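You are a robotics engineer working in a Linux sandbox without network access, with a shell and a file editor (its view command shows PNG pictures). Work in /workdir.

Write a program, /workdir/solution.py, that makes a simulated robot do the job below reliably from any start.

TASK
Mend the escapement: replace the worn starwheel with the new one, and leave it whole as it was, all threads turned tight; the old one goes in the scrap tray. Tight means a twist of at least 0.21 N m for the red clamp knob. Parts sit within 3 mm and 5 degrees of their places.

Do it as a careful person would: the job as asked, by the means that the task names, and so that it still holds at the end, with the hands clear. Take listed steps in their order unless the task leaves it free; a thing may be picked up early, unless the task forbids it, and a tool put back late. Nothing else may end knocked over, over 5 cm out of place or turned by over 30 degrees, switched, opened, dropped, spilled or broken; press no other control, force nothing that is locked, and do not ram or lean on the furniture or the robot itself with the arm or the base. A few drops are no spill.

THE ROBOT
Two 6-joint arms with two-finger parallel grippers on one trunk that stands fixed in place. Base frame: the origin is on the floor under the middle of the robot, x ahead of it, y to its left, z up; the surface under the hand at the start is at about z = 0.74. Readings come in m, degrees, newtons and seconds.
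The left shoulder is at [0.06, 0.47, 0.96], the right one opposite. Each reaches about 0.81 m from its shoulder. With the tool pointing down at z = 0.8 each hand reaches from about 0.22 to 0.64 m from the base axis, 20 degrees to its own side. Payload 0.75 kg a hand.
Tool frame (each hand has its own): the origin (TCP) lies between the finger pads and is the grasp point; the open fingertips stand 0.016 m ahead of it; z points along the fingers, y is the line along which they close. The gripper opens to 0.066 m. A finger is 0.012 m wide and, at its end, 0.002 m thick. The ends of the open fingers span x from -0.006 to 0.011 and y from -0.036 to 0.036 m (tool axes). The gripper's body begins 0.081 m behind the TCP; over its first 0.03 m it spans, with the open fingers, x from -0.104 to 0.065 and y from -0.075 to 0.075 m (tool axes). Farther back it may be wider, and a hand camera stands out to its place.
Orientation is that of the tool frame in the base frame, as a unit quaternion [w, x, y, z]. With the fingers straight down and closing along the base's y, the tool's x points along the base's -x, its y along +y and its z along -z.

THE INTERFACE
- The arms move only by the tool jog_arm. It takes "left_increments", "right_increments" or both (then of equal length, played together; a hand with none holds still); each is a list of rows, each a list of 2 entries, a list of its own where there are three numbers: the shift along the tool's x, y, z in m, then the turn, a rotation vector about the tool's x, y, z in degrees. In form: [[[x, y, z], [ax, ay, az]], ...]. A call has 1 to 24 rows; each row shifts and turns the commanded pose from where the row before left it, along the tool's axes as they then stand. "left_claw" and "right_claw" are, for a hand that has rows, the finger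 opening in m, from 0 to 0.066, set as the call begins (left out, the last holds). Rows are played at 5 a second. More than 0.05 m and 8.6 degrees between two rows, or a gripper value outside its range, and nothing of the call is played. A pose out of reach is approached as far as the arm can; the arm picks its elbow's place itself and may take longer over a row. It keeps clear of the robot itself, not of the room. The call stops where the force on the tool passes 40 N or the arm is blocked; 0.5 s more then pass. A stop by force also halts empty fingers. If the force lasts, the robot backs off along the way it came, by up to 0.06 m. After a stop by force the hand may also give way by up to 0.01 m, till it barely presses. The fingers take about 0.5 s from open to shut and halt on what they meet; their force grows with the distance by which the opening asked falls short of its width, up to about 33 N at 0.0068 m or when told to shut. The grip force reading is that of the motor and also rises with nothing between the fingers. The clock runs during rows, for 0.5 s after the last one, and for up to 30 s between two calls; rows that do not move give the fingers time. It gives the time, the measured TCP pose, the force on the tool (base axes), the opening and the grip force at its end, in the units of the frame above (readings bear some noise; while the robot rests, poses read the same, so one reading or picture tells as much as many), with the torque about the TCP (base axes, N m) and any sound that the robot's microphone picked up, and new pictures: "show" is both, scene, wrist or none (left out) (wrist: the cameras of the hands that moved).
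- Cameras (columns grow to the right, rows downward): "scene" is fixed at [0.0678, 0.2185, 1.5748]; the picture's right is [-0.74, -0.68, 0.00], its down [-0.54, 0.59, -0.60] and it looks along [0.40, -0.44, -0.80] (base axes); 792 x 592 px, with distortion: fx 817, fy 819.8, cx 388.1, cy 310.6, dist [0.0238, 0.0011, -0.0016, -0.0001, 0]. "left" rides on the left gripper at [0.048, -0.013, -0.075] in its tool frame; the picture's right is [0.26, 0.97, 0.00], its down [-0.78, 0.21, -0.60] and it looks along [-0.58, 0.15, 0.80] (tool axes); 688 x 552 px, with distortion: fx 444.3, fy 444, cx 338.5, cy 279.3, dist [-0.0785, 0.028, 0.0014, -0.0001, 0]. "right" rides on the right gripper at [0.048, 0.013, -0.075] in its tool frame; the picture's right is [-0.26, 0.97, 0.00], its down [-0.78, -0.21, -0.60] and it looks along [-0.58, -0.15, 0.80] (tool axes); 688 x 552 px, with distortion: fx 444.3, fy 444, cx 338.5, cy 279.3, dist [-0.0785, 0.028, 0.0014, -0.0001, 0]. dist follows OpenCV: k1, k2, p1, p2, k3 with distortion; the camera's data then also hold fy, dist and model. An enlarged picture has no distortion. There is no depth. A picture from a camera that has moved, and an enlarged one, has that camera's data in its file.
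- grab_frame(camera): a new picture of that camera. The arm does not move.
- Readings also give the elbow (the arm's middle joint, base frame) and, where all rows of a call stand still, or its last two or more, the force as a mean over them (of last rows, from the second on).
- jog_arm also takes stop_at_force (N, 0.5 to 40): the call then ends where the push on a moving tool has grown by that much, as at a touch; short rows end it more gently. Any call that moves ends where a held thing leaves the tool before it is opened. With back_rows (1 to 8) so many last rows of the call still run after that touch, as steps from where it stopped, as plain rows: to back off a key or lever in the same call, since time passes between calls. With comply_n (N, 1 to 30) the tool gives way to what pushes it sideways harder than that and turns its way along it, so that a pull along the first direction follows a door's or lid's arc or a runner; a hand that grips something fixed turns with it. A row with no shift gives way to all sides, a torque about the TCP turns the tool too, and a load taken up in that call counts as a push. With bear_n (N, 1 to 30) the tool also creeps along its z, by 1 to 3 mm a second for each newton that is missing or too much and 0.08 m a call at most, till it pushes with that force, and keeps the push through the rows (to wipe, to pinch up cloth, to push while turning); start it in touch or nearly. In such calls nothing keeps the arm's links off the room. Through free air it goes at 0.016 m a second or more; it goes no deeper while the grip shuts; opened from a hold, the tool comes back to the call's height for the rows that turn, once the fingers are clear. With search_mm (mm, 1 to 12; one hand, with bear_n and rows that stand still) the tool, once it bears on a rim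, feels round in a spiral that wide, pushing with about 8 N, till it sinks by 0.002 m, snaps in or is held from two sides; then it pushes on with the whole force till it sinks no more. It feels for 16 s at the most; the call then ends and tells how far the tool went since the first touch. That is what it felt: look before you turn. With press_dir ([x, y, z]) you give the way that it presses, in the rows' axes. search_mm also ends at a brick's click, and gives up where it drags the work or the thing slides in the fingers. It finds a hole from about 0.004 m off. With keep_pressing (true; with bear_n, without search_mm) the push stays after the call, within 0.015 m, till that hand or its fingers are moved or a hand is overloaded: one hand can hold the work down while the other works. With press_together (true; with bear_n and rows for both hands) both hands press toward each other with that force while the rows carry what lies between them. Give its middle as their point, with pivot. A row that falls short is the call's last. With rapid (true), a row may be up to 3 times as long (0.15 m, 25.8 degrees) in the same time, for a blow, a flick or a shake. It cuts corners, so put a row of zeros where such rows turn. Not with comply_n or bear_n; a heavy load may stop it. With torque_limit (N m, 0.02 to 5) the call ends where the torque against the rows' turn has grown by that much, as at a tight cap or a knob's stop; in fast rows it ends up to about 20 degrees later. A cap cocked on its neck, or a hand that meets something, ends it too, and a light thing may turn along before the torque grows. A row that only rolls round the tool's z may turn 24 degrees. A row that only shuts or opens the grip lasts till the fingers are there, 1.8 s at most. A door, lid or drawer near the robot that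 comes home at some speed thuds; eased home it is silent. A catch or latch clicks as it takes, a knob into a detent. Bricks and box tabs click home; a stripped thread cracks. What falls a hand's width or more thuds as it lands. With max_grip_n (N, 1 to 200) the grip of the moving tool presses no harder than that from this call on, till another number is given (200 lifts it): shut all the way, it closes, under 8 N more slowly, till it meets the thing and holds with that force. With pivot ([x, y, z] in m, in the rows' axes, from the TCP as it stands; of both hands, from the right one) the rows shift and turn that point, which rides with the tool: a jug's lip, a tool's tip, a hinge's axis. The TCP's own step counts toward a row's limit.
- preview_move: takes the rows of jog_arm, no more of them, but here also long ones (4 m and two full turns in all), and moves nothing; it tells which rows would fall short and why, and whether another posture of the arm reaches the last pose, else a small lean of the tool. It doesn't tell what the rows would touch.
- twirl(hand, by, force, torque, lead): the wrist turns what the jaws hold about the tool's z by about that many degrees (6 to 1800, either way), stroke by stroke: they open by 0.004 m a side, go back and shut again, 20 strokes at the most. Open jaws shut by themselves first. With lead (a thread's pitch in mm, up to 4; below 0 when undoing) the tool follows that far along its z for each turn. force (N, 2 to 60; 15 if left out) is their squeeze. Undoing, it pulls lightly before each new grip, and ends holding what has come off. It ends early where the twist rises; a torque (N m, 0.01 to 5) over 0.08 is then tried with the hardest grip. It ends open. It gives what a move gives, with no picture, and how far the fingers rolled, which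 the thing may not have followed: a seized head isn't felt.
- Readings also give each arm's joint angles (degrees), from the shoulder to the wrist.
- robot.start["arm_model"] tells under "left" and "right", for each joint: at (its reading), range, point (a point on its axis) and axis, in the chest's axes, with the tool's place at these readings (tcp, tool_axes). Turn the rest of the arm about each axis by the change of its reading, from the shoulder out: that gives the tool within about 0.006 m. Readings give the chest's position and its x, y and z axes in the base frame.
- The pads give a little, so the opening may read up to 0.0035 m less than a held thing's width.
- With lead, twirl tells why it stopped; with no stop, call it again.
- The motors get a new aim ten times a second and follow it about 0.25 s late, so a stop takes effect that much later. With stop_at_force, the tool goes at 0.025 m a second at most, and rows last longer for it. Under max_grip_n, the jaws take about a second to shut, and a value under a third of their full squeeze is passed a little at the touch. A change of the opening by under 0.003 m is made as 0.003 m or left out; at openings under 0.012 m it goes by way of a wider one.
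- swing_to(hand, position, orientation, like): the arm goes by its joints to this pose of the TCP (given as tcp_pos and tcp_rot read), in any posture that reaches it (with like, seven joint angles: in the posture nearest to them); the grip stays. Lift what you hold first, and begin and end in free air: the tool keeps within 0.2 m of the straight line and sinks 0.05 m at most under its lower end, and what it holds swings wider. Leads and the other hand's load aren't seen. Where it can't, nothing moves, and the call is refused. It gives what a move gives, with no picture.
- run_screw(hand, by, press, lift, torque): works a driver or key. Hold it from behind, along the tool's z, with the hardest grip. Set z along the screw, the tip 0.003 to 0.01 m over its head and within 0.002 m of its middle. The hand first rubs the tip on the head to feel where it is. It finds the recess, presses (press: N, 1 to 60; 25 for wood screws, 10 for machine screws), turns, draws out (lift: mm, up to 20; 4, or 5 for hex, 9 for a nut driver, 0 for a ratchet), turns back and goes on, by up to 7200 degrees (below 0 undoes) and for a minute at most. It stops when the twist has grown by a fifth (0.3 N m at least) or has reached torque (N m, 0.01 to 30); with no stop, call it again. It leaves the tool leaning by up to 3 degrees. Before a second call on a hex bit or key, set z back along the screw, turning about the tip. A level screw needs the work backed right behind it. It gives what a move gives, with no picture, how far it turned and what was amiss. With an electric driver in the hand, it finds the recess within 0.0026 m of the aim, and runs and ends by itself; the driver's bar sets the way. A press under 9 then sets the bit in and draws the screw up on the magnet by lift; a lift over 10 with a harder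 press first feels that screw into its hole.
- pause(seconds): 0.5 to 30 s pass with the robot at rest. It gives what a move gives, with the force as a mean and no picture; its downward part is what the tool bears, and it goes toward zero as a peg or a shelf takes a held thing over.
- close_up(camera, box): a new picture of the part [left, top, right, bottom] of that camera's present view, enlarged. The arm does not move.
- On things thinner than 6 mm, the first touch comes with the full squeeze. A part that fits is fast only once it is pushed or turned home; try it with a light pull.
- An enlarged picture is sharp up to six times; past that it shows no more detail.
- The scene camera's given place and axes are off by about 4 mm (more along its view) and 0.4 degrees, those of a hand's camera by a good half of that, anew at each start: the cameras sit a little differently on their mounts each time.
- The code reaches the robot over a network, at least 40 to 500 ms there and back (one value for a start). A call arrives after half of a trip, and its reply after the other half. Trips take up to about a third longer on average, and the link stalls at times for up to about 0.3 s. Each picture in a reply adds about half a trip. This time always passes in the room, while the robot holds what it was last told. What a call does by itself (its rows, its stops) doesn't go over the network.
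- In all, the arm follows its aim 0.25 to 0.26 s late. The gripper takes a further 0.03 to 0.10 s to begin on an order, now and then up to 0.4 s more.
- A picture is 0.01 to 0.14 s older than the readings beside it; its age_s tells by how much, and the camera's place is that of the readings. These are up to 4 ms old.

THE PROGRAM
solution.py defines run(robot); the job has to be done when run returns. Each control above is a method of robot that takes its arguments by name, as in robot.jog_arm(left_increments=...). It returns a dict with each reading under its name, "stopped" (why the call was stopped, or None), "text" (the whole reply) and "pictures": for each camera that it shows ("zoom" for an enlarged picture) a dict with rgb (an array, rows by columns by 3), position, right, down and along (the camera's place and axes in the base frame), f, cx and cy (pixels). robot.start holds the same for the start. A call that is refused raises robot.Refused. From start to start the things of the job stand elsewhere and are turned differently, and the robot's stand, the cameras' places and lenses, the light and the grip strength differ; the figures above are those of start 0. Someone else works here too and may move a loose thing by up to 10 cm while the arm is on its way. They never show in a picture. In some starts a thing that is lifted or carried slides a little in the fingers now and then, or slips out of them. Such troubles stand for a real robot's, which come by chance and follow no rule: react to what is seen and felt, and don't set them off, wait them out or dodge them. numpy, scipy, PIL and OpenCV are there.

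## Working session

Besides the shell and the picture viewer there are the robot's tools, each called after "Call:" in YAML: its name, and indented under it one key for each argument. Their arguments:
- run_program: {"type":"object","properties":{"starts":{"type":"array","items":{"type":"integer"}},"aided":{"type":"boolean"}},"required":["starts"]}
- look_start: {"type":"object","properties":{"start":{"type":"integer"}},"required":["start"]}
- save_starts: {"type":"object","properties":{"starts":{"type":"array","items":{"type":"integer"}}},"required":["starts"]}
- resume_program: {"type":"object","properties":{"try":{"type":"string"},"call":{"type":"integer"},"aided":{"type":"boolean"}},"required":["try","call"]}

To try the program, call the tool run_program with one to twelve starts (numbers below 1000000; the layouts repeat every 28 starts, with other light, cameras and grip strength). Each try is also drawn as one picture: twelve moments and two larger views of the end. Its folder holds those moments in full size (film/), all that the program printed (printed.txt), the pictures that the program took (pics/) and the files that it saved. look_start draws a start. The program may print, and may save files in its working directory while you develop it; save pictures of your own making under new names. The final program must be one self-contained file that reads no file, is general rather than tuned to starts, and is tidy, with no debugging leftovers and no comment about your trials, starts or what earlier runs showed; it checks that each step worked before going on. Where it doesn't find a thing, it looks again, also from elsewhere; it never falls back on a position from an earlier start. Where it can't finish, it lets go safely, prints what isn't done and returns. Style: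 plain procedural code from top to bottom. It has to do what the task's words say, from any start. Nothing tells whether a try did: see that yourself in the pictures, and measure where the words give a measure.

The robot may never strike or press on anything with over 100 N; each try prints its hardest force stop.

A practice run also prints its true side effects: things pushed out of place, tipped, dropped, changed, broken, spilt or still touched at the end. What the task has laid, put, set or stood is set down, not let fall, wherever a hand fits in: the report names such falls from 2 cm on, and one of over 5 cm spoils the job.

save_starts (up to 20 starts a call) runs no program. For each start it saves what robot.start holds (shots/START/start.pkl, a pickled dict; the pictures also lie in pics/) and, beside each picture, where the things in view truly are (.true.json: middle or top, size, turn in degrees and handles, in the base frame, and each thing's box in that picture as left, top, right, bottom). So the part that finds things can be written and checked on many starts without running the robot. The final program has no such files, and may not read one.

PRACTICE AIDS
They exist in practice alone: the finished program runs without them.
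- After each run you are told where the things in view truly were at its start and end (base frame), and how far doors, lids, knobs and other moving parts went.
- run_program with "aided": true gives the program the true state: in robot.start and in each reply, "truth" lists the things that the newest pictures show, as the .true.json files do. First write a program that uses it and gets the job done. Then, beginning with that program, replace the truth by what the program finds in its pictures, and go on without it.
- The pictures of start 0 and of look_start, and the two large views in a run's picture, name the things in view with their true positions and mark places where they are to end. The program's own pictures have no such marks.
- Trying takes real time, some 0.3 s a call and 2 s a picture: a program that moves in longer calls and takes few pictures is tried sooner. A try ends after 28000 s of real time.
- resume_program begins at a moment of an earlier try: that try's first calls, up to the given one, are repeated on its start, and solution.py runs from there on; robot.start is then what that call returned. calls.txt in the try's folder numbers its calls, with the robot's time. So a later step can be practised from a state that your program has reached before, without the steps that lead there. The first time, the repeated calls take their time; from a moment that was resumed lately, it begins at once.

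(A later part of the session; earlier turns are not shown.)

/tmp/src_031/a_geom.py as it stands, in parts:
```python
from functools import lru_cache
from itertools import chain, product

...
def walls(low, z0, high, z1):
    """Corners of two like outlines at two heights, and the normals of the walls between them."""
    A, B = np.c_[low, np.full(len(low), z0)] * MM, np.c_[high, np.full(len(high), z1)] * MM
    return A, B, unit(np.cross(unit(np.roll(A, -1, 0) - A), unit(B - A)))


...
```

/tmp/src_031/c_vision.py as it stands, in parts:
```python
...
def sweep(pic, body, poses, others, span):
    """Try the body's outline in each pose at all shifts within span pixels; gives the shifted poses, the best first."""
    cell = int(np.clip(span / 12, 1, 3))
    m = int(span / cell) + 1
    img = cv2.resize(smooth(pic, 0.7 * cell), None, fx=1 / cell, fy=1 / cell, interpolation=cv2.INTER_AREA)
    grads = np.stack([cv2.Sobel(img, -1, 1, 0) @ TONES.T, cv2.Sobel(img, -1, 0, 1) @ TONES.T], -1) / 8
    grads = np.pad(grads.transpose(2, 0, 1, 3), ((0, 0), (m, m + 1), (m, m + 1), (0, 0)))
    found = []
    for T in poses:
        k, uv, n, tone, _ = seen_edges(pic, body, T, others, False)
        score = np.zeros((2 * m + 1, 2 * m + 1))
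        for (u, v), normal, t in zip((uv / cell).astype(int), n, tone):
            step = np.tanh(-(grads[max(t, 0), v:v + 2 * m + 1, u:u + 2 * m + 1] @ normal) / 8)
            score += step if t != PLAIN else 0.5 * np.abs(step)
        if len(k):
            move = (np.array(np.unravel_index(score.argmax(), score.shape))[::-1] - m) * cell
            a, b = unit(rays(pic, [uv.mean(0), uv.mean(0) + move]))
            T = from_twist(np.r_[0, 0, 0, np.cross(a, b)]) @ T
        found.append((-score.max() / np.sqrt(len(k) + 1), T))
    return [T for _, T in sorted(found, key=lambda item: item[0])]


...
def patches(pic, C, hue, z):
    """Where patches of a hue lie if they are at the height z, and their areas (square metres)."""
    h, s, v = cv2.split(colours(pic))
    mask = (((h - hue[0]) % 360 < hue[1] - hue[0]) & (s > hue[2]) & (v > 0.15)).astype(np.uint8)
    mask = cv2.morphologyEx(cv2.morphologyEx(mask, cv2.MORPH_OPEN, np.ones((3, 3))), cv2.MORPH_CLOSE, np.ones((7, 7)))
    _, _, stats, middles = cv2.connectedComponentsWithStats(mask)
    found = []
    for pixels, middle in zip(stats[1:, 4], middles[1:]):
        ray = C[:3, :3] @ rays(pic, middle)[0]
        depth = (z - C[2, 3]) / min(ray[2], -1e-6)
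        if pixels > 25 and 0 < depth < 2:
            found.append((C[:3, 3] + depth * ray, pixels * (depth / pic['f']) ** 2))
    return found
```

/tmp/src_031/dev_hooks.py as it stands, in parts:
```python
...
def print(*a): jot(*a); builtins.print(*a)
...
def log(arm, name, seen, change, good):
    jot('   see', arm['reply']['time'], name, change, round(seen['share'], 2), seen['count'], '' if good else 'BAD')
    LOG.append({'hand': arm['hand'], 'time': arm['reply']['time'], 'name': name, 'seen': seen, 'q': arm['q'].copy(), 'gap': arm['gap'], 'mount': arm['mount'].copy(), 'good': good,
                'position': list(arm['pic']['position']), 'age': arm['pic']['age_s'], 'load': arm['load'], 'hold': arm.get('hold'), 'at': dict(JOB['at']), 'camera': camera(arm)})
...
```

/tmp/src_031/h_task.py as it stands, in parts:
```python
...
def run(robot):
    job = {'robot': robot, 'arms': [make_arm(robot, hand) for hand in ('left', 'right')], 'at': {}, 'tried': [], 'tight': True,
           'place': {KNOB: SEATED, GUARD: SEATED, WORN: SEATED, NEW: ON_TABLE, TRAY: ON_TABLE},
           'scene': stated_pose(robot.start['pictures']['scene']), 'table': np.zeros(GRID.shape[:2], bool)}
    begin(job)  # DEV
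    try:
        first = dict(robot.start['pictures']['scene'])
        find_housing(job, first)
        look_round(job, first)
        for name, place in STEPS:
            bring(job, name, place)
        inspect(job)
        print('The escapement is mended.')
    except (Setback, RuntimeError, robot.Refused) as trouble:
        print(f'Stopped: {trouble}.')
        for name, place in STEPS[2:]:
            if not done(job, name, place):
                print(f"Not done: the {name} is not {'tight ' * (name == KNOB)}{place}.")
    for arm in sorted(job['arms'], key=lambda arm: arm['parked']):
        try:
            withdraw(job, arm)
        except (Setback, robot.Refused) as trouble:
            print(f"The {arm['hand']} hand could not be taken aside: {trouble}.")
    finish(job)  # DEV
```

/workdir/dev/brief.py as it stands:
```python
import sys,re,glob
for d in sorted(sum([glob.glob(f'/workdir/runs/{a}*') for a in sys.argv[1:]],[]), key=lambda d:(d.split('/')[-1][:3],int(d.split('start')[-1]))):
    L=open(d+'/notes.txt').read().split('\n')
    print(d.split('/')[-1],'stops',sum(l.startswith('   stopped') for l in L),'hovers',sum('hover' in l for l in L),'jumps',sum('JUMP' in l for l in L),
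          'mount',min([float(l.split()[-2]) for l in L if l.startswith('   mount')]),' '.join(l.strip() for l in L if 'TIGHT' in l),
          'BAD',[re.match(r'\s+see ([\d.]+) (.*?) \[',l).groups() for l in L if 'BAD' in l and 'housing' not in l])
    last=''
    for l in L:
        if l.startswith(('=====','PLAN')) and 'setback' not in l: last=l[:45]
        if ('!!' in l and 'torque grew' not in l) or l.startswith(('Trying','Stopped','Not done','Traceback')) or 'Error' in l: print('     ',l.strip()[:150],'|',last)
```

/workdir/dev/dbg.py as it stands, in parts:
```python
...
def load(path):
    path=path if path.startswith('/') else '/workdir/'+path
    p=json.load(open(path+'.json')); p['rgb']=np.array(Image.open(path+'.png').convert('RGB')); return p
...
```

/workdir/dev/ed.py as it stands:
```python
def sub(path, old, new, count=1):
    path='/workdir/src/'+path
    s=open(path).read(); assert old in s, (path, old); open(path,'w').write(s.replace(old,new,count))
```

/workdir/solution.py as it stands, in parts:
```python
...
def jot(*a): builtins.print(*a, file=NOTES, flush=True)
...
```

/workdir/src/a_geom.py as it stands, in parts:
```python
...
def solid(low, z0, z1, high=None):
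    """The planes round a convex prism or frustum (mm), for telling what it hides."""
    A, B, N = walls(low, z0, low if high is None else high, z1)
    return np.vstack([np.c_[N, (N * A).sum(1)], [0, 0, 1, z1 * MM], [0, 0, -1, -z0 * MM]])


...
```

Call:
run_program:
  starts: [124,125,126,127,128,129,130,131,132,133,134,135]
  aided: true

```text
start 124: the program ran to its end; ended at 574 s after 332 calls; force stops 0; side effects: none; picture: runs/033_start124/film.png
truly, at the start (base frame, m): new starwheel middle [0.298, -0.095, 0.755], turned -138.0 degrees; yellow guard middle [0.39, 0.02, 0.779], turned -90.0 degrees; red clamp knob middle [0.39, -0.024, 0.797], turned -90.0 degrees; worn starwheel middle [0.39, 0.02, 0.781], turned -90.0 degrees; scrap top [0.494, -0.165, 0.744], turned -91.0 degrees; scrap tray middle [0.494, -0.165, 0.754], turned -91.0 degrees; blue gripper unit middle [0.479, -0.465, 0.765], turned 98.0 degrees
truly, at the end (base frame, m): new starwheel middle [0.39, 0.02, 0.781], turned 180.0 degrees; yellow guard middle [0.39, 0.02, 0.779], turned -89.0 degrees; red clamp knob middle [0.39, -0.024, 0.797], turned -149.0 degrees; worn starwheel middle [0.496, -0.163, 0.759], turned -120.0 degrees; scrap top [0.494, -0.165, 0.744], turned -91.0 degrees; blue gripper unit middle [0.479, -0.465, 0.765], turned 98.0 degrees; scrap tray middle [0.494, -0.165, 0.754], turned -91.0 degrees; black star knob middle [0.57, -0.465, 0.75], turned -90.0 degrees
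The red clamp knob was turned tight with 0.42 N m.
The escapement is mended.

start 125: the program ran to its end; ended at 656 s after 367 calls; force stops 0; side effects: none; picture: runs/033_start125/film.png
truly, at the start (base frame, m): new starwheel middle [0.382, 0.275, 0.755], turned -41.0 degrees; yellow guard middle [0.49, 0.12, 0.779], turned -90.0 degrees; red clamp knob middle [0.49, 0.076, 0.797], turned -90.0 degrees; worn starwheel middle [0.49, 0.12, 0.781], turned -90.0 degrees; scrap top [0.554, -0.096, 0.744], turned -84.0 degrees; scrap tray middle [0.554, -0.096, 0.754], turned -84.0 degrees
truly, at the end (base frame, m): new starwheel middle [0.49, 0.12, 0.781], turned -90.0 degrees; yellow guard middle [0.49, 0.119, 0.779], turned -90.0 degrees; red clamp knob middle [0.49, 0.076, 0.797], turned -58.0 degrees; worn starwheel middle [0.556, -0.094, 0.759], turned -129.0 degrees; scrap top [0.555, -0.096, 0.744], turned -84.0 degrees; blue gripper unit middle [0.579, -0.365, 0.765], turned 98.0 degrees; blue gripper unit middle [0.581, -0.466, 0.765], turned -82.0 degrees
The red clamp knob was turned tight with 0.39 N m.
The escapement is mended.

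start 126: the program ran to its end; ended at 659 s after 323 calls; force stops 0; side effects: none; picture: runs/033_start126/film.png
truly, at the start (base frame, m): new starwheel middle [0.306, 0.097, 0.755], turned -126.0 degrees; yellow guard middle [0.39, 0.02, 0.779], turned -90.0 degrees; red clamp knob middle [0.39, -0.024, 0.797], turned -90.0 degrees; worn starwheel middle [0.39, 0.02, 0.781], turned -90.0 degrees; scrap top [0.524, -0.153, 0.744], turned -72.0 degrees; scrap tray middle [0.524, -0.153, 0.754], turned -72.0 degrees; blue gripper unit middle [0.479, -0.465, 0.765], turned 98.0 degrees
truly, at the end (base frame, m): new starwheel middle [0.39, 0.02, 0.781], turned -89.0 degrees; yellow guard middle [0.391, 0.02, 0.779], turned -90.0 degrees; red clamp knob middle [0.39, -0.024, 0.797], turned -48.0 degrees; worn starwheel middle [0.525, -0.152, 0.759], turned -117.0 degrees; scrap top [0.524, -0.153, 0.744], turned -72.0 degrees; blue gripper unit middle [0.479, -0.465, 0.765], turned 98.0 degrees; blue gripper unit middle [0.481, -0.566, 0.765], turned -82.0 degrees; scrap tray middle [0.524, -0.153, 0.754], turned -72.0 degrees; black star knob middle [0.57, -0.465, 0.75], turned -90.0 degrees
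The red clamp knob was turned tight with 0.41 N m.
The escapement is mended.

start 127: the program ran to its end; ended at 718 s after 359 calls; force stops 0; side effects: none; picture: runs/033_start127/film.png
truly, at the start (base frame, m): new starwheel middle [0.403, 0.314, 0.755], turned 50.0 degrees; yellow guard middle [0.39, 0.12, 0.779], turned -90.0 degrees; red clamp knob middle [0.39, 0.076, 0.797], turned -90.0 degrees; worn starwheel middle [0.39, 0.12, 0.781], turned -90.0 degrees; scrap top [0.402, -0.078, 0.744], turned 10.0 degrees; scrap tray middle [0.402, -0.078, 0.754], turned 10.0 degrees; leaflet middle [0.672, 0.053, 0.873], turned -81.0 degrees; blue gripper unit middle [0.479, -0.365, 0.765], turned 98.0 degrees
truly, at the end (base frame, m): new starwheel middle [0.39, 0.12, 0.781], turned 0.0 degrees; yellow guard middle [0.39, 0.12, 0.779], turned -89.0 degrees; red clamp knob middle [0.39, 0.076, 0.797], turned -61.0 degrees; worn starwheel middle [0.409, -0.075, 0.759], turned -109.0 degrees; scrap top [0.402, -0.078, 0.744], turned 10.0 degrees; blue gripper unit middle [0.479, -0.365, 0.765], turned 98.0 degrees; blue gripper unit middle [0.481, -0.466, 0.765], turned -82.0 degrees; scrap tray middle [0.402, -0.078, 0.754], turned 10.0 degrees; black star knob middle [0.57, -0.365, 0.75], turned -90.0 degrees; red clamp bar middle [0.57, -0.46, 0.746], turned -95.0 degrees
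The red clamp knob was turned tight with 0.38 N m.
The escapement is mended.

start 128: the program ran to its end; ended at 743 s after 371 calls; force stops 0; side effects: none; picture: runs/033_start128/film.png
truly, at the start (base frame, m): new starwheel middle [0.51, 0.25, 0.755], turned 35.0 degrees; yellow guard middle [0.44, 0.07, 0.779], turned -90.0 degrees; red clamp knob middle [0.44, 0.026, 0.797], turned -90.0 degrees; worn starwheel middle [0.44, 0.07, 0.781], turned -90.0 degrees; scrap top [0.498, -0.157, 0.744], turned -78.0 degrees; scrap tray middle [0.498, -0.157, 0.754], turned -78.0 degrees; blue gripper unit middle [0.529, -0.415, 0.765], turned 98.0 degrees
truly, at the end (base frame, m): new starwheel middle [0.44, 0.07, 0.781], turned 0.0 degrees; yellow guard middle [0.441, 0.07, 0.779], turned -90.0 degrees; red clamp knob middle [0.44, 0.026, 0.797], turned -35.0 degrees; worn starwheel middle [0.499, -0.154, 0.759], turned -107.0 degrees; scrap top [0.498, -0.157, 0.744], turned -78.0 degrees; blue gripper unit middle [0.529, -0.415, 0.765], turned 98.0 degrees; scrap tray middle [0.498, -0.157, 0.754], turned -78.0 degrees; blue gripper unit middle [0.531, -0.516, 0.765], turned -82.0 degrees; black star knob middle [0.62, -0.415, 0.75], turned -90.0 degrees
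Trying again: the red clamp knob is not where it was.
The red clamp knob was turned tight with 0.40 N m.
The escapement is mended.

start 129: the program ran to its end; ended at 513 s after 316 calls; force stops 0; side effects: none; picture: runs/033_start129/film.png
truly, at the start (base frame, m): new starwheel middle [0.292, -0.052, 0.755], turned 155.0 degrees; yellow guard middle [0.34, 0.07, 0.779], turned -90.0 degrees; red clamp knob middle [0.34, 0.026, 0.797], turned -90.0 degrees; worn starwheel middle [0.34, 0.07, 0.781], turned -90.0 degrees; scrap top [0.453, -0.097, 0.744], turned -62.0 degrees; scrap tray middle [0.453, -0.097, 0.754], turned -62.0 degrees; blue gripper unit middle [0.429, -0.415, 0.765], turned 98.0 degrees; leaflet middle [0.666, -0.022, 0.873], turned -90.0 degrees
truly, at the end (base frame, m): new starwheel middle [0.34, 0.07, 0.781], turned -180.0 degrees; yellow guard middle [0.341, 0.07, 0.779], turned -90.0 degrees; red clamp knob middle [0.34, 0.026, 0.797], turned -47.0 degrees; worn starwheel middle [0.457, -0.094, 0.759], turned -107.0 degrees; scrap top [0.453, -0.097, 0.744], turned -62.0 degrees; blue gripper unit middle [0.429, -0.415, 0.765], turned 98.0 degrees; blue gripper unit middle [0.431, -0.516, 0.765], turned -82.0 degrees; black star knob middle [0.52, -0.415, 0.75], turned -90.0 degrees; scrap tray middle [0.453, -0.097, 0.754], turned -62.0 degrees; red clamp bar middle [0.52, -0.51, 0.746], turned -95.0 degrees
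The red clamp knob was turned tight with 0.38 N m.
The escapement is mended.

start 130: the program ran to its end; ended at 571 s after 320 calls; force stops 0; side effects: none; picture: runs/033_start130/film.png
truly, at the start (base frame, m): new starwheel middle [0.277, -0.016, 0.755], turned -132.0 degrees; yellow guard middle [0.44, -0.08, 0.779], turned -90.0 degrees; red clamp knob middle [0.44, -0.124, 0.797], turned -90.0 degrees; worn starwheel middle [0.44, -0.08, 0.781], turned -90.0 degrees; scrap top [0.52, -0.266, 0.744], turned -111.0 degrees; scrap tray middle [0.52, -0.266, 0.754], turned -111.0 degrees
truly, at the end (base frame, m): new starwheel middle [0.44, -0.08, 0.781], turned -180.0 degrees; yellow guard middle [0.441, -0.08, 0.779], turned -90.0 degrees; red clamp knob middle [0.44, -0.124, 0.797], turned -45.0 degrees; worn starwheel middle [0.522, -0.265, 0.759], turned -110.0 degrees; scrap top [0.52, -0.266, 0.744], turned -111.0 degrees; scrap tray middle [0.52, -0.266, 0.754], turned -111.0 degrees; blue gripper unit middle [0.529, -0.565, 0.765], turned 98.0 degrees
The red clamp knob was turned tight with 0.38 N m.
The escapement is mended.

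start 131: the program ran to its end; ended at 589 s after 345 calls; force stops 0; side effects: none; picture: runs/033_start131/film.png
truly, at the start (base frame, m): new starwheel middle [0.375, 0.105, 0.755], turned 65.0 degrees; yellow guard middle [0.44, -0.03, 0.779], turned -90.0 degrees; red clamp knob middle [0.44, -0.074, 0.797], turned -90.0 degrees; worn starwheel middle [0.44, -0.03, 0.781], turned -90.0 degrees; scrap top [0.468, -0.224, 0.744], turned -66.0 degrees; scrap tray middle [0.468, -0.224, 0.754], turned -66.0 degrees; leaflet middle [0.772, -0.099, 0.873], turned -88.0 degrees; blue gripper unit middle [0.529, -0.515, 0.765], turned 98.0 degrees
truly, at the end (base frame, m): new starwheel middle [0.44, -0.03, 0.781], turned 90.0 degrees; yellow guard middle [0.44, -0.03, 0.779], turned -90.0 degrees; red clamp knob middle [0.44, -0.074, 0.797], turned -60.0 degrees; worn starwheel middle [0.47, -0.223, 0.759], turned -111.0 degrees; scrap top [0.468, -0.224, 0.744], turned -66.0 degrees; scrap tray middle [0.468, -0.224, 0.754], turned -66.0 degrees; blue gripper unit middle [0.529, -0.515, 0.765], turned 98.0 degrees; blue gripper unit middle [0.531, -0.615, 0.765], turned -82.0 degrees
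The red clamp knob was turned tight with 0.44 N m.
The escapement is mended.

start 132: the program ran to its end; ended at 585 s after 327 calls; force stops 0; side effects: none; picture: runs/033_start132/film.png
truly, at the start (base frame, m): new starwheel middle [0.478, 0.131, 0.755], turned -14.0 degrees; yellow guard middle [0.44, -0.03, 0.779], turned -90.0 degrees; red clamp knob middle [0.44, -0.074, 0.797], turned -90.0 degrees; worn starwheel middle [0.44, -0.03, 0.781], turned -90.0 degrees; scrap top [0.429, -0.249, 0.744], turned -94.0 degrees; scrap tray middle [0.429, -0.249, 0.754], turned -94.0 degrees; leaflet middle [0.758, -0.047, 0.873], turned -106.0 degrees
truly, at the end (base frame, m): new starwheel middle [0.44, -0.03, 0.781], turned 0.0 degrees; yellow guard middle [0.44, -0.03, 0.779], turned -90.0 degrees; red clamp knob middle [0.44, -0.074, 0.797], turned -48.0 degrees; worn starwheel middle [0.429, -0.25, 0.759], turned -109.0 degrees; scrap top [0.43, -0.249, 0.744], turned -94.0 degrees; scrap tray middle [0.43, -0.249, 0.754], turned -94.0 degrees; blue gripper unit middle [0.529, -0.515, 0.765], turned 98.0 degrees
The red clamp knob was turned tight with 0.38 N m.
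The escapement is mended.

start 133: the program ran to its end; ended at 715 s after 343 calls; force stops 0; side effects: none; picture: runs/033_start133/film.png
truly, at the start (base frame, m): new starwheel middle [0.268, 0.122, 0.755], turned -83.0 degrees; yellow guard middle [0.44, 0.02, 0.779], turned -90.0 degrees; red clamp knob middle [0.44, -0.024, 0.797], turned -90.0 degrees; worn starwheel middle [0.44, 0.02, 0.781], turned -90.0 degrees; scrap top [0.416, -0.206, 0.744], turned -50.0 degrees; scrap tray middle [0.416, -0.206, 0.754], turned -50.0 degrees; blue gripper unit middle [0.529, -0.465, 0.765], turned 98.0 degrees; leaflet middle [0.747, -0.026, 0.873], turned -104.0 degrees
truly, at the end (base frame, m): new starwheel middle [0.44, 0.02, 0.781], turned -90.0 degrees; yellow guard middle [0.44, 0.019, 0.779], turned -90.0 degrees; red clamp knob middle [0.44, -0.024, 0.797], turned -66.0 degrees; worn starwheel middle [0.415, -0.207, 0.759], turned -95.0 degrees; scrap top [0.416, -0.206, 0.744], turned -50.0 degrees; scrap tray middle [0.416, -0.206, 0.754], turned -50.0 degrees; blue gripper unit middle [0.529, -0.465, 0.765], turned 98.0 degrees; blue gripper unit middle [0.531, -0.566, 0.765], turned -82.0 degrees; black star knob middle [0.62, -0.465, 0.75], turned -90.0 degrees
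Trying again: the new starwheel is not where it was.
The red clamp knob was turned tight with 0.43 N m.
The escapement is mended.

start 134: the program ran to its end; ended at 585 s after 324 calls; force stops 0; side effects: none; picture: runs/033_start134/film.png
truly, at the start (base frame, m): new starwheel middle [0.301, 0.142, 0.755], turned -74.0 degrees; yellow guard middle [0.44, -0.03, 0.779], turned -90.0 degrees; red clamp knob middle [0.44, -0.074, 0.797], turned -90.0 degrees; worn starwheel middle [0.44, -0.03, 0.781], turned -90.0 degrees; scrap top [0.517, -0.247, 0.744], turned -99.0 degrees; scrap tray middle [0.517, -0.247, 0.754], turned -99.0 degrees; blue gripper unit middle [0.529, -0.515, 0.765], turned 98.0 degrees
truly, at the end (base frame, m): new starwheel middle [0.44, -0.03, 0.781], turned -90.0 degrees; yellow guard middle [0.44, -0.03, 0.779], turned -90.0 degrees; red clamp knob middle [0.44, -0.074, 0.797], turned -61.0 degrees; worn starwheel middle [0.52, -0.245, 0.759], turned -113.0 degrees; scrap top [0.518, -0.247, 0.744], turned -99.0 degrees; scrap tray middle [0.518, -0.247, 0.754], turned -99.0 degrees; blue gripper unit middle [0.529, -0.515, 0.765], turned 98.0 degrees; blue gripper unit middle [0.531, -0.615, 0.765], turned -82.0 degrees
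The red clamp knob was turned tight with 0.40 N m.
The escapement is mended.

start 135: the program ran to its end; ended at 611 s after 357 calls; force stops 0; side effects: none; picture: runs/033_start135/film.png
truly, at the start (base frame, m): new starwheel middle [0.285, 0.152, 0.755], turned 157.0 degrees; yellow guard middle [0.44, 0.12, 0.779], turned -90.0 degrees; red clamp knob middle [0.44, 0.076, 0.797], turned -90.0 degrees; worn starwheel middle [0.44, 0.12, 0.781], turned -90.0 degrees; scrap top [0.457, -0.082, 0.744], turned -122.0 degrees; scrap tray middle [0.457, -0.082, 0.754], turned -122.0 degrees
truly, at the end (base frame, m): new starwheel middle [0.44, 0.12, 0.781], turned 180.0 degrees; yellow guard middle [0.441, 0.119, 0.779], turned -90.0 degrees; red clamp knob middle [0.44, 0.076, 0.797], turned -55.0 degrees; worn starwheel middle [0.459, -0.078, 0.759], turned -107.0 degrees; scrap top [0.457, -0.082, 0.744], turned -122.0 degrees; blue gripper unit middle [0.529, -0.365, 0.765], turned 98.0 degrees; blue gripper unit middle [0.531, -0.466, 0.765], turned -82.0 degrees; scrap tray middle [0.457, -0.082, 0.754], turned -122.0 degrees; black star knob middle [0.62, -0.365, 0.75], turned -90.0 degrees
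The red clamp knob was turned tight with 0.39 N m.
The escapement is mended.
```

```bash
cd /workdir && python dev/brief.py 033; tail -60 runs/033_start124/notes.txt | cut -c1-200 | grep -E "twist|stroke|TIGHT|knob height|!!"; echo; tail -60 runs/033_start126/notes.txt | cut -c1-200 | grep -E "twist|stroke|TIGHT|knob height|!!"; ls runs/033_start124; cat runs/033_start124/printed.txt
```

```text
033_start124 stops 3 hovers 4 jumps 2 mount 0.918 TIGHT 0.42 0.172 BAD []
033_start125 stops 3 hovers 7 jumps 2 mount 0.929 TIGHT 0.39 -0.064 BAD []
033_start126 stops 3 hovers 4 jumps 1 mount 0.938 TIGHT 0.41 0.032 BAD [('256.2', 'worn starwheel')]
033_start127 stops 3 hovers 5 jumps 1 mount 0.918 TIGHT 0.38 0.261 BAD []
033_start128 stops 3 hovers 5 jumps 3 mount 0.898 TIGHT 0.4 -0.308 BAD [('503.0', 'red clamp knob')]
      Trying again: the red clamp knob is not where it was. | PLAN red clamp knob on the housing left -30.0
033_start129 stops 3 hovers 4 jumps 2 mount 0.951 TIGHT 0.38 0.257 BAD []
033_start130 stops 4 hovers 5 jumps 0 mount 0.841 TIGHT 0.38 0.4 BAD []
033_start131 stops 5 hovers 8 jumps 2 mount 0.826 TIGHT 0.44 -0.095 BAD []
033_start132 stops 3 hovers 5 jumps 0 mount 0.848 TIGHT 0.38 -0.328 BAD []
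033_start133 stops 3 hovers 5 jumps 2 mount 0.849 TIGHT 0.43 0.235 BAD [('318.2', 'new starwheel')]
      Trying again: the new starwheel is not where it was. | PLAN new starwheel on the housing left -15.0 
033_start134 stops 3 hovers 3 jumps 2 mount 0.893 TIGHT 0.4 -0.114 BAD []
033_start135 stops 3 hovers 4 jumps 1 mount 0.895 TIGHT 0.39 0.055 BAD []
   knob height [ 0.4  -0.02  3.97]
   stroke t 470.6 tool [386.33 -21.07 812.47] J [52.6, 50.3, 0.0, 57.3, 2.4, 72.8, 159.4] F [0.2, 0.4, -0.3] [0.09, 0.14, 0.01] gap 0.0266 33.1
   knob height [0.47 0.08 3.18]
   stroke t 485.3 tool [386.53 -21.34 811.62] J [52.6, 50.3, 0.0, 57.5, 2.4, 72.5, 159.1] F [1.3, 2.1, -1.2] [-0.1, 0.27, 0.0] gap 0.0274 33.1
   knob height [0.48 0.06 2.28]
   stroke t 499.4 tool [386.64 -20.89 810.78] J [52.7, 50.2, 0.0, 57.8, 2.2, 72.0, 159.4] F [2.0, 2.4, -1.4] [-0.11, 0.03, 0.01] gap 0.0266 32.5
   knob height [0.46 0.1  1.29]
   stroke t 521.6 tool [386.19 -21.43 809.33] J [52.7, 50.6, 0.0, 57.3, 2.2, 72.5, 159.3] F [-0.3, 0.1, 2.5] [0.0, 0.29, -0.01] gap 0.027 32.8
   knob height [0.46 0.11 0.44]
   !! 539.8 right stopped in row 10 (right hand): the torque grew by the amount asked; the commanded pose is now the measured one []
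   stroke t 539.8 tool [386.03 -22.34 807.92] J [52.7, 50.3, 0.0, 58.0, 2.1, 72.0, 37.3] F [0.0, 0.8, 0.2] [-0.06, 0.01, -0.16] gap 0.0274 32.9
      twist -40.074 0.24 0.027
      twist -42.073 0.26 0.027
      twist -44.172 0.24 0.027
      twist -46.071 0.28 0.027
      twist -47.773 0.28 0.027
      twist -49.872 0.3 0.027
      twist -51.774 0.25 0.027
      twist -54.866 0.1 0.027
      twist -56.564 0.16 0.027
      twist -57.764 0.27 0.027
      twist -60.065 0.27 0.027
      twist -61.465 0.35 0.027
      twist -63.367 0.35 0.027
      twist -65.063 0.35 0.027
      twist -67.161 0.35 0.027
      twist -69.163 0.42 0.027
   TIGHT 0.42 0.172

   stroke t 538.7 tool [393.01 -22.4  812.03] J [52.9, 49.6, 0.0, 58.9, 2.5, 70.4, 159.5] F [0.6, 2.4, -0.7] [0.18, 0.32, 0.01] gap 0.0273 33.3
   knob height [ 0.47 -0.22  3.49]
   stroke t 553.1 tool [392.55 -23.41 810.39] J [52.9, 49.9, 0.0, 58.7, 2.5, 71.0, 159.0] F [1.4, 0.7, 2.6] [0.08, 0.32, 0.07] gap 0.0265 33.4
   knob height [ 0.52 -0.19  2.54]
   stroke t 567.5 tool [392.49 -22.39 810.4 ] J [53.0, 49.5, 0.0, 59.4, 2.2, 69.9, 159.1] F [3.7, 4.1, 0.4] [-0.06, 0.25, 0.04] gap 0.0273 33.2
   knob height [ 0.58 -0.19  1.73]
   stroke t 582.0 tool [393.17 -22.15 810.67] J [53.0, 49.7, 0.0, 59.0, 2.4, 70.2, 159.4] F [-1.3, 0.3, 0.0] [-0.06, 0.35, 0.05] gap 0.0269 33.0
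   knob height [ 0.59 -0.12  0.86]
   stroke t 606.4 tool [392.72 -22.56 808.69] J [53.0, 49.8, 0.0, 59.2, 2.4, 70.0, 159.6] F [1.5, 2.8, 3.9] [-0.01, 0.33, 0.04] gap 0.0269 33.0
   knob height [ 0.61 -0.14  0.05]
   !! 622.3 right stopped in row 18 (right hand): the torque grew by the amount asked; the commanded pose is now the measured one []
   stroke t 622.3 tool [392.9  -23.8  808.46] J [52.9, 49.7, 0.0, 59.4, 2.3, 70.1, -62.5] F [-1.3, -1.6, 0.1] [0.14, -0.37, -0.16] gap 0.0273 32.8
      twist 59.256 0.2 0.027
      twist 56.861 0.22 0.027
      twist 55.463 0.27 0.027
      twist 53.561 0.28 0.027
      twist 51.762 0.32 0.027
      twist 49.764 0.33 0.027
      twist 47.765 0.32 0.027
      twist 45.766 0.32 0.027
      twist 43.567 0.28 0.027
      twist 40.97 0.14 0.027
      twist 39.571 0.3 0.026
      twist 37.872 0.35 0.026
      twist 36.073 0.32 0.026
      twist 34.274 0.41 0.026
   TIGHT 0.41 0.032
calls.txt
film
film.png
log.pkl
notes.txt
pics
printed.txt
solution.py
state_106.pkl
state_115.pkl
state_132.pkl
state_145.pkl
state_163.pkl
state_181.pkl
state_183.pkl
state_201.pkl
state_223.pkl
state_225.pkl
state_244.pkl
state_257.pkl
state_326.pkl
state_76.pkl
state_85.pkl
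The red clamp knob was turned tight with 0.42 N m.
The escapement is mended.
```

```bash
cd /workdir && cat dev/knob.py; python - <<'E'
import pickle
for s in (124,126):
    L=pickle.load(open(f'runs/033_start{s}/log.pkl','rb'))
    last=None
    print('---',s)
    for c in L['calls']:
        for t in c['truth'] or []:
            if t['name']=='red clamp knob':
                k=(tuple(t['centre']),t['yaw'])
                if k!=last and (c['time']>380 or c['time']<190): print(c['time'],k, c['load'],end=' | ')
                last=k
    print()
E
```

```text
import glob,re,sys
for d in sorted(sum([glob.glob(f'/workdir/runs/{a}*') for a in sys.argv[1:]],[])):
    f=d+'/notes.txt' if glob.glob(d+'/notes.txt') else d+'/printed.txt'
    L=open(f).read().split('\n')
    idx=[i for i,l in enumerate(L) if 'red clamp knob in call' in l]
    for i in idx:
        out=[re.sub(r'\s+',' ',L[i-1]).split('[')[1].split()[2]]; z=None
        for l in L[i+1:]:
            if l.startswith('====='): break
            m=re.search(r'(gripped|stroke) t .*tool \[(.*?)\].*F \[(.*?)\]',l)
            if m:
                zz=float(m[2].split()[2]); F=float(m[3].split(',')[2])
                if m[1]=='stroke' and z: out.append(f'({zz-z:+.1f},F{F:.0f})')
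                z=zz
            if 'knob height' in l: out.append(l.split('[')[1].strip(' ]').split()[2])
        print(d.split('/')[-1],' '.join(out))
    out=[]
    for l in L:
        if 'knob held' in l: break
        if 'knob height' in l: out.append(l.split('[')[1].strip(' ]').split()[2])
        if 'rise' in l: out.append('r'+l.split('[')[1].strip(' ]').split()[2].strip(']'))
    print('      undo',' '.join(out))
--- 124
5.1 ((0.39, -0.024, 0.797), -90.0) None | 41.6 ((0.39, -0.024, 0.797), 63.0) None | 58.0 ((0.39, -0.024, 0.798), 21.0) None | 71.3 ((0.39, -0.024, 0.799), -20.0) None | 84.2 ((0.39, -0.024, 0.8), -63.0) None | 85.1 ((0.39, -0.024, 0.8), -62.0) None | 95.3 ((0.39, -0.024, 0.8), -63.0) None | 98.7 ((0.39, -0.024, 0.801), -104.0) None | 101.0 ((0.39, -0.024, 0.801), -103.0) None | 108.3 ((0.39, -0.024, 0.801), -104.0) None | 111.7 ((0.39, -0.024, 0.802), -145.0) None | 125.5 ((0.39, -0.024, 0.803), 173.0) None | 139.2 ((0.39, -0.024, 0.804), 133.0) None | 140.3 ((0.389, -0.025, 0.807), 133.0) None | 141.1 ((0.389, -0.025, 0.811), 133.0) red clamp knob | 142.2 ((0.389, -0.026, 0.817), 133.0) red clamp knob | 143.0 ((0.389, -0.025, 0.818), 133.0) red clamp knob | 144.1 ((0.389, -0.025, 0.821), 133.0) red clamp knob | 149.6 ((0.343, -0.18, 0.826), -31.0) red clamp knob | 150.7 ((0.342, -0.183, 0.78), -31.0) red clamp knob | 151.5 ((0.341, -0.183, 0.78), -31.0) red clamp knob | 153.7 ((0.344, -0.183, 0.76), -33.0) red clamp knob | 154.7 ((0.344, -0.182, 0.752), -33.0) red clamp knob | 155.5 ((0.345, -0.182, 0.752), -33.0) red clamp knob | 403.4 ((0.344, -0.182, 0.752), -32.0) None | 404.3 ((0.345, -0.181, 0.757), -32.0) red clamp knob | 405.3 ((0.345, -0.181, 0.763), -32.0) red clamp knob | 406.1 ((0.345, -0.181, 0.764), -32.0) red clamp knob | 407.7 ((0.345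, -0.181, 0.818), -32.0) red clamp knob | 409.6 ((0.39, -0.02, 0.816), -24.0) red clamp knob | 410.4 ((0.39, -0.019, 0.816), -24.0) red clamp knob | 412.8 ((0.391, -0.025, 0.807), -24.0) red clamp knob | 414.4 ((0.39, -0.024, 0.807), -24.0) red clamp knob | 416.1 ((0.391, -0.024, 0.811), -24.0) red clamp knob | 419.0 ((0.391, -0.022, 0.809), -24.0) red clamp knob | 420.8 ((0.39, -0.024, 0.804), -23.0) red clamp knob | 422.7 ((0.39, -0.023, 0.804), -23.0) red clamp knob | 429.5 ((0.39, -0.024, 0.803), 178.0) None | 445.0 ((0.39, -0.024, 0.802), -142.0) None | 454.6 ((0.39, -0.024, 0.802), -141.0) None | 458.2 ((0.39, -0.024, 0.801), -100.0) None | 460.5 ((0.39, -0.024, 0.801), -99.0) None | 470.6 ((0.39, -0.024, 0.8), -58.0) None | 485.3 ((0.39, -0.024, 0.799), -16.0) None | 495.9 ((0.39, -0.024, 0.799), -15.0) None | 499.4 ((0.39, -0.024, 0.798), 26.0) None | 508.9 ((0.39, -0.024, 0.798), 27.0) None | 514.3 ((0.39, -0.024, 0.798), -115.0) None | 519.8 ((0.39, -0.024, 0.798), 102.0) None | 521.6 ((0.39, -0.024, 0.797), 67.0) None | 523.7 ((0.39, -0.024, 0.797), 65.0) None | 536.5 ((0.39, -0.024, 0.797), -76.0) None | 539.8 ((0.39, -0.024, 0.797), -132.0) None | 541.2 ((0.39, -0.024, 0.797), -134.0) None | 542.5 ((0.39, -0.024, 0.797), -136.0) None | 543.7 ((0.39, -0.024, 0.797), -138.0) None | 544.9 ((0.39, -0.024, 0.797), -140.0) None | 546.1 ((0.39, -0.024, 0.797), -141.0) None | 547.4 ((0.39, -0.024, 0.797), -142.0) None | 548.6 ((0.39, -0.024, 0.797), -143.0) None | 553.5 ((0.39, -0.024, 0.797), -144.0) None | 555.9 ((0.39, -0.024, 0.797), -145.0) None | 557.2 ((0.39, -0.024, 0.797), -146.0) None | 558.4 ((0.39, -0.024, 0.797), -148.0) None | 559.6 ((0.39, -0.024, 0.797), -149.0) None | 
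--- 126
5.2 ((0.39, -0.024, 0.797), -90.0) None | 40.3 ((0.39, -0.024, 0.797), 62.0) None | 59.5 ((0.39, -0.024, 0.798), 20.0) None | 60.6 ((0.39, -0.024, 0.798), 21.0) None | 74.0 ((0.39, -0.024, 0.799), -20.0) None | 88.4 ((0.39, -0.024, 0.8), -62.0) None | 108.8 ((0.39, -0.024, 0.801), -103.0) None | 129.1 ((0.39, -0.024, 0.802), -144.0) None | 141.7 ((0.39, -0.024, 0.802), -145.0) None | 145.4 ((0.39, -0.024, 0.803), 173.0) None | 149.5 ((0.39, -0.024, 0.803), 172.0) None | 159.8 ((0.39, -0.024, 0.803), 170.0) None | 163.5 ((0.39, -0.024, 0.803), 130.0) None | 165.0 ((0.389, -0.025, 0.806), 130.0) None | 166.2 ((0.39, -0.024, 0.812), 131.0) red clamp knob | 167.5 ((0.389, -0.025, 0.816), 131.0) red clamp knob | 168.6 ((0.389, -0.025, 0.817), 131.0) red clamp knob | 170.2 ((0.388, -0.026, 0.821), 131.0) red clamp knob | 176.0 ((0.339, -0.18, 0.825), -32.0) red clamp knob | 177.3 ((0.338, -0.181, 0.778), -33.0) red clamp knob | 181.1 ((0.337, -0.18, 0.76), -33.0) red clamp knob | 182.7 ((0.339, -0.179, 0.752), -33.0) red clamp knob | 185.6 ((0.34, -0.179, 0.752), -33.0) None | 473.6 ((0.339, -0.179, 0.752), -33.0) None | 474.8 ((0.339, -0.178, 0.758), -33.0) red clamp knob | 475.9 ((0.338, -0.179, 0.766), -33.0) red clamp knob | 478.9 ((0.337, -0.18, 0.824), -32.0) red clamp knob | 481.1 ((0.386, -0.022, 0.819), -18.0) red clamp knob | 484.6 ((0.391, -0.023, 0.809), -19.0) red clamp knob | 486.6 ((0.389, -0.026, 0.809), -19.0) red clamp knob | 488.5 ((0.391, -0.024, 0.809), -19.0) red clamp knob | 491.8 ((0.391, -0.023, 0.809), -19.0) red clamp knob | 493.9 ((0.39, -0.024, 0.804), -18.0) red clamp knob | 496.1 ((0.39, -0.023, 0.804), -19.0) red clamp knob | 498.2 ((0.39, -0.024, 0.803), -18.0) red clamp knob | 505.1 ((0.39, -0.024, 0.802), 176.0) None | 506.1 ((0.39, -0.024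, 0.803), 176.0) None | 517.6 ((0.39, -0.024, 0.803), 177.0) None | 518.9 ((0.39, -0.024, 0.802), 177.0) None | 522.7 ((0.39, -0.024, 0.802), -143.0) None | 538.7 ((0.39, -0.024, 0.801), -102.0) None | 553.1 ((0.39, -0.024, 0.8), -60.0) None | 567.5 ((0.39, -0.024, 0.799), -18.0) None | 568.6 ((0.39, -0.024, 0.799), -19.0) None | 577.9 ((0.39, -0.024, 0.799), -18.0) None | 582.0 ((0.39, -0.024, 0.798), 24.0) None | 598.6 ((0.39, -0.024, 0.798), -118.0) None | 604.3 ((0.39, -0.024, 0.797), 100.0) None | 606.4 ((0.39, -0.024, 0.797), 64.0) None | 622.3 ((0.39, -0.024, 0.797), -32.0) None | 624.1 ((0.39, -0.024, 0.797), -36.0) None | 625.6 ((0.39, -0.024, 0.797), -38.0) None | 627.1 ((0.39, -0.024, 0.797), -39.0) None | 628.7 ((0.39, -0.024, 0.797), -41.0) None | 630.2 ((0.39, -0.024, 0.797), -42.0) None | 631.7 ((0.39, -0.024, 0.797), -44.0) None | 633.2 ((0.39, -0.024, 0.797), -45.0) None | 636.3 ((0.39, -0.024, 0.797), -46.0) None | 642.4 ((0.39, -0.024, 0.797), -47.0) None | 643.9 ((0.39, -0.024, 0.797), -48.0) None | 
```

```bash
cd /workdir && cp -r src /tmp/src_033 && python - <<'E'
exec(open('dev/ed.py').read())
sub('a_geom.py', '''from functools import lru_cache
''', '''"""Mend the escapement: knob off, guard off, worn starwheel into the scrap tray, new starwheel in, guard on, knob tight.

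Things are found by fitting the edges of their shapes to the pictures. The housing is fixed to the table, so the hands' cameras
use it to put the arms' readings right. Poses are 4 x 4 matrices in the base frame, in metres; shapes are given in millimetres.
"""
from functools import lru_cache
''')
sub('h_task.py', '''    except (Setback, RuntimeError, robot.Refused) as trouble:
        print(f'Stopped: {trouble}.')
''', '''    except Exception as trouble:
        print(f'Stopped: {trouble}.')
        import traceback; jot(traceback.format_exc())  # DEV
''')
sub('h_task.py', '''        except (Setback, robot.Refused) as trouble:
''', '''        except Exception as trouble:
''')
E
python dev/build.py final && python - <<'E'
import ast,re,collections
src=open('/workdir/solution.py').read()
t=ast.parse(src)
# names defined at top level and never used
defs=[]
for n in t.body:
    if isinstance(n,(ast.FunctionDef,ast.ClassDef)): defs.append(n.name)
    elif isinstance(n,ast.Assign):
        for x in ast.walk(n.targets[0]):
            if isinstance(x,ast.Name): defs.append(x.id)
    elif isinstance(n,(ast.Import,ast.ImportFrom)): defs+= [a.asname or a.name for a in n.names]
loads=collections.Counter(x.id for x in ast.walk(t) if isinstance(x,ast.Name) and isinstance(x.ctx,ast.Load))
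print('unused top-level',[d for d in defs if not loads[d]])
import builtins
for f in [n for n in ast.walk(t) if isinstance(n,ast.FunctionDef)]:
    st={x.id for x in ast.walk(f) if isinstance(x,ast.Name) and isinstance(x.ctx,ast.Store)}|{a.arg for g in ast.walk(f) if isinstance(g,(ast.FunctionDef,ast.Lambda)) for a in g.args.args+([g.args.vararg] if g.args.vararg else [])+([g.args.kwarg] if g.args.kwarg else [])}|{h.name for h in ast.walk(f) if isinstance(h,ast.ExceptHandler) and h.name}|{g.name for g in ast.walk(f) if isinstance(g,ast.FunctionDef) and g is not f}
    ld={x.id for x in ast.walk(f) if isinstance(x,ast.Name) and isinstance(x.ctx,ast.Load)}
    if st-ld-{'_'}: print(f.name,'unused',st-ld-{'_'})
    und=ld-st-set(defs)-set(dir(builtins))
    if und: print(f.name,'undefined?',und)
    sh=st&set(defs)
    if sh: print(f.name,'shadows',sh)
print('longest',sorted(map(len,src.split('\n')))[-8:], 'lines>150', sum(len(l)>150 for l in src.split('\n')))
print(re.findall(r'.*(?:DEV|open\(|truth|note\(|say\(|check\(|pickle).*',src))
keys=collections.Counter(re.findall(r"'([a-z_]+)'",src)); print([k for k,v in keys.items() if v==1])
E
```

```text
1395 lines
unused top-level ['run']
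solid unused {'B'}
sweep shadows {'move'}
patches shadows {'pixels'}
move shadows {'roll', 'done'}
goal undefined? {'job', 'name', 'way', 'first'}
section undefined? {'gap', 'side'}
longest [147, 148, 149, 150, 152, 155, 156, 163] lines>150 4
[]
['xyz', 'position', 'down', 'along', 'arm_model', 'tcp', 'tool_axes', '_tcp_pos', '_finger_gap', '_claw', '_increments', 'text', 'housing', 'astray', 'ij', 'x', '_wrist_torque']
```

```bash
cd /workdir && python - <<'E'
exec(open('dev/ed.py').read())
sub('b_parts.py','A, B, N = walls(low, z0, low if high is None else high, z1)','A, _, N = walls(low, z0, low if high is None else high, z1)')
sub('c_vision.py','move = (np.array(np.unravel_index','offset = (np.array(np.unravel_index')
sub('c_vision.py','uv.mean(0) + move]','uv.mean(0) + offset]')
sub('c_vision.py','''    for pixels, middle in zip''','''    for count, middle in zip''')
sub('c_vision.py','if pixels > 25 and','if count > 25 and')
sub('c_vision.py','ray, pixels * (depth','ray, count * (depth')
E
awk 'length>125 && !/# DEV$/ {print FILENAME":"FNR": "$0}' src/[a-z]_*.py | cut -c5- | wc -l;  awk 'length>132 && !/# DEV$/ {print FILENAME":"FNR": "$0}' src/[a-z]_*.py | cut -c5-
```

```text
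56
a_geom.py:105:             rows.append([*(a + s * (b - a)) * MM, z * MM, *t, 0, *unit(np.r_[bevel * out, up]), *unit(np.r_[out, flare]), tone, crease])
b_parts.py:23:         solids += [solid(root, -30, 15.2, tip), solid(section(-32, 27, 5, 45), -75, -30, root), solid(section(0, 30, 6, 45), -75, -42)]
b_parts.py:34:         edges += rim(rail, 34.1, 1, PLAIN, 3) + uprights(peg, 34, peg, top - 1, PLAIN) + rim(circle(1.95, 0, 44.1 * side, 8), top, 1, PLAIN, flare=1)
b_parts.py:50:     edges = rim(head, 23.9, 1, RED, 2, NEVER) + rim(head, 13.9, -1, RED, 2, NEVER, bevel=0.6) + uprights(head, 13.9, head, 23.9, RED)
b_parts.py:63:     edges = rim(disc, 7.55, 1, tone, 5) + rim(disc, 0, -1, tone, 5) + rim(circle(10.83, n=32), 30, 1, PLAIN) + uprights(hub, 7.55, hub, 30, PLAIN)
c_vision.py:72:     strip = sum(cv2.remap(smooth(pic, 0.7), at + d * side, None, cv2.INTER_LINEAR, borderMode=cv2.BORDER_REPLICATE) for d in (-1, 0, 1)) / 3
c_vision.py:98:             w = np.minimum(strength / 15, 1) * (1 - np.minimum(np.abs(miss) / (cut * reach + 0.5), 1) ** 2) ** 2 / max(2, reach / 2) ** 2
d_arm.py:20:     arm = {'robot': robot, 'hand': hand, 'side': 1 if hand == 'left' else -1, 'load': None, 'slipped': False, 'parked': False, 'placed': False,
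d_arm.py:24:            'error': np.zeros(9), 'error_doubt': np.diag(np.r_[np.array([0.8, 1, 1.5, 2.5, 2.5, 2.5]) * DEG, [7 * MM] * 2, 4 * MM] ** 2),
d_arm.py:110:         reply = arm['robot'].jog_arm(**{arm['hand'] + '_increments': rows[k:k + 24]}, show=show if k + 24 >= len(rows) else 'none', **options)
d_arm.py:133:     n = int(max(np.linalg.norm(way[:3]) / pace, np.linalg.norm(way_to(start, goal)[3:]) / (7 * DEG), (abs(roll) - np.linalg.norm(way[3:])) / (7 * DEG))) + 1
d_arm.py:136:         qs.append(joints_for(arm, pose_of(start[:3, 3] + way[:3] * k / n, cv2.Rodrigues(way[3:] * k / n)[0] @ start[:3, :3]), qs[-1]))
d_arm.py:180:     """How awkward tool poses are for an arm: stretched, twisted, leaning or close to the robot's stand. Infinite if out of reach."""
e_look.py:15: # period and twins: turns that look alike and nearly alike; entry: how far the pegs go in; tips: tilts about x and y in which it may lie.
e_look.py:20:     KNOB: {'body': knob_shape(), 'size': (0.015, 0.015, 0.025), 'hue': (-12, 9, 0.5), 'area': 7e-4, 'period': 72, 'twins': (0, 24, 48),
e_look.py:22:     GUARD: {'body': guard_shape(), 'size': (0.025, 0.056, 0.011), 'hue': (37, 54, 0.58), 'area': 4.5e-3, 'period': 180, 'twins': (0,),
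e_look.py:26:     TRAY: {'body': tray_shape(), 'size': (0.060, 0.050, 0.028), 'hue': (11, 24, 0.55), 'area': 1.2e-2, 'period': 180, 'twins': (0,)}}
e_look.py:85:     return joined(PARTS[HOUSING]['body'], *[placed(PARTS[name]['body'], inv(job['at'][HOUSING]) @ job['at'][name]) for name in names])
e_look.py:122:     return best(fit(pic, part['body'], T0 @ turn('z', twin), doubt, others, start, WIDE if span else NARROW) for twin, start in zip(part['twins'], starts))
e_look.py:154:         seen = best([seen] + [fit(pic, body, to_camera @ shift(0, 0, z * MM) @ arm['hold'], 4 * doubt, others, reaches=WIDE) for z in range(-6, 16, 3)])
f_survey.py:111:     places = [p for p, area in patches(pic, C, part['hue'], z + part['size'][2] / 2) if 0.15 < area / part['area'] < 2.5 and np.linalg.norm((p - near)[:2]) < 0.45]
f_survey.py:134:     under = [span_of(other, T)[1] for other, T in job['at'].items() if other != name and gap_to(job, other, W[:3, 3]) < PARTS[name]['size'][1]]
f_survey.py:157:                 T0 = sweep(pic, part['body'], lying(name, inv(C) @ W, tip), others, pixels(pic, inv(C) @ W, 0.004 + 0.5 * part['size'][1]))[0]
f_survey.py:211:         if spot(job, name, pic, job['scene'], None) and last is not None and not 0.015 < np.linalg.norm((job['at'][name] - last)[:2, 3]) < 0.2:
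f_survey.py:222:     handy = np.linalg.norm(GRID - W[:3, 3], axis=-1) + 0.6 * (GRID[..., 0] - W[0, 3] + 0.05).clip(0) + 40 * (STAND + 0.16 - GRID[..., 0]).clip(0) ** 2
g_hands.py:19:     """The cost of a pose of the open hand, by its points that touch the table or come within 2 mm of another thing. Infinite if the palm does."""
g_hands.py:33:     """The ways to take a part at W: their cost, arm, pinch, yaw and lean, and the tool's pose on the part. Only a wheel is readily taken aslant.
g_hands.py:34:     A loose part that truly lies there also has makeshift ways, steep or by an end, which serve only to bring it to a better spot."""
g_hands.py:43:                 way = {'arm': arm, 'pinch': pinch, 'yaw': yaw, 'lean': lean, 'makeshift': makeshift, 'on': inv(W) @ grasp_pose(W, pinch, yaw, lean)}
g_hands.py:44:                 failures = sum(tried['arm'] is arm and tried['pinch'] is pinch and abs(wrapped(yaw - tried['yaw'])) < 20 for tried in job['tried'])
g_hands.py:68:         return grasp_pose(W, way['pinch'], way['yaw'] + wrapped(yaw_of(W) - yaw_of(first)) * (name == GUARD), way['lean']) @ shift(0, 0, -height)
g_hands.py:193:     """Hover over the pegs until the camera shows the holes in line, then go down; where it lands on them, aim off against its drift."""Traceback (most recent call last):
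  File "<stdin>", line 2, in <module>
  File "<string>", line 3, in sub
AssertionError: ('/workdir/src/b_parts.py', 'A, B, N = walls(low, z0, low if high is None else high, z1)')
```

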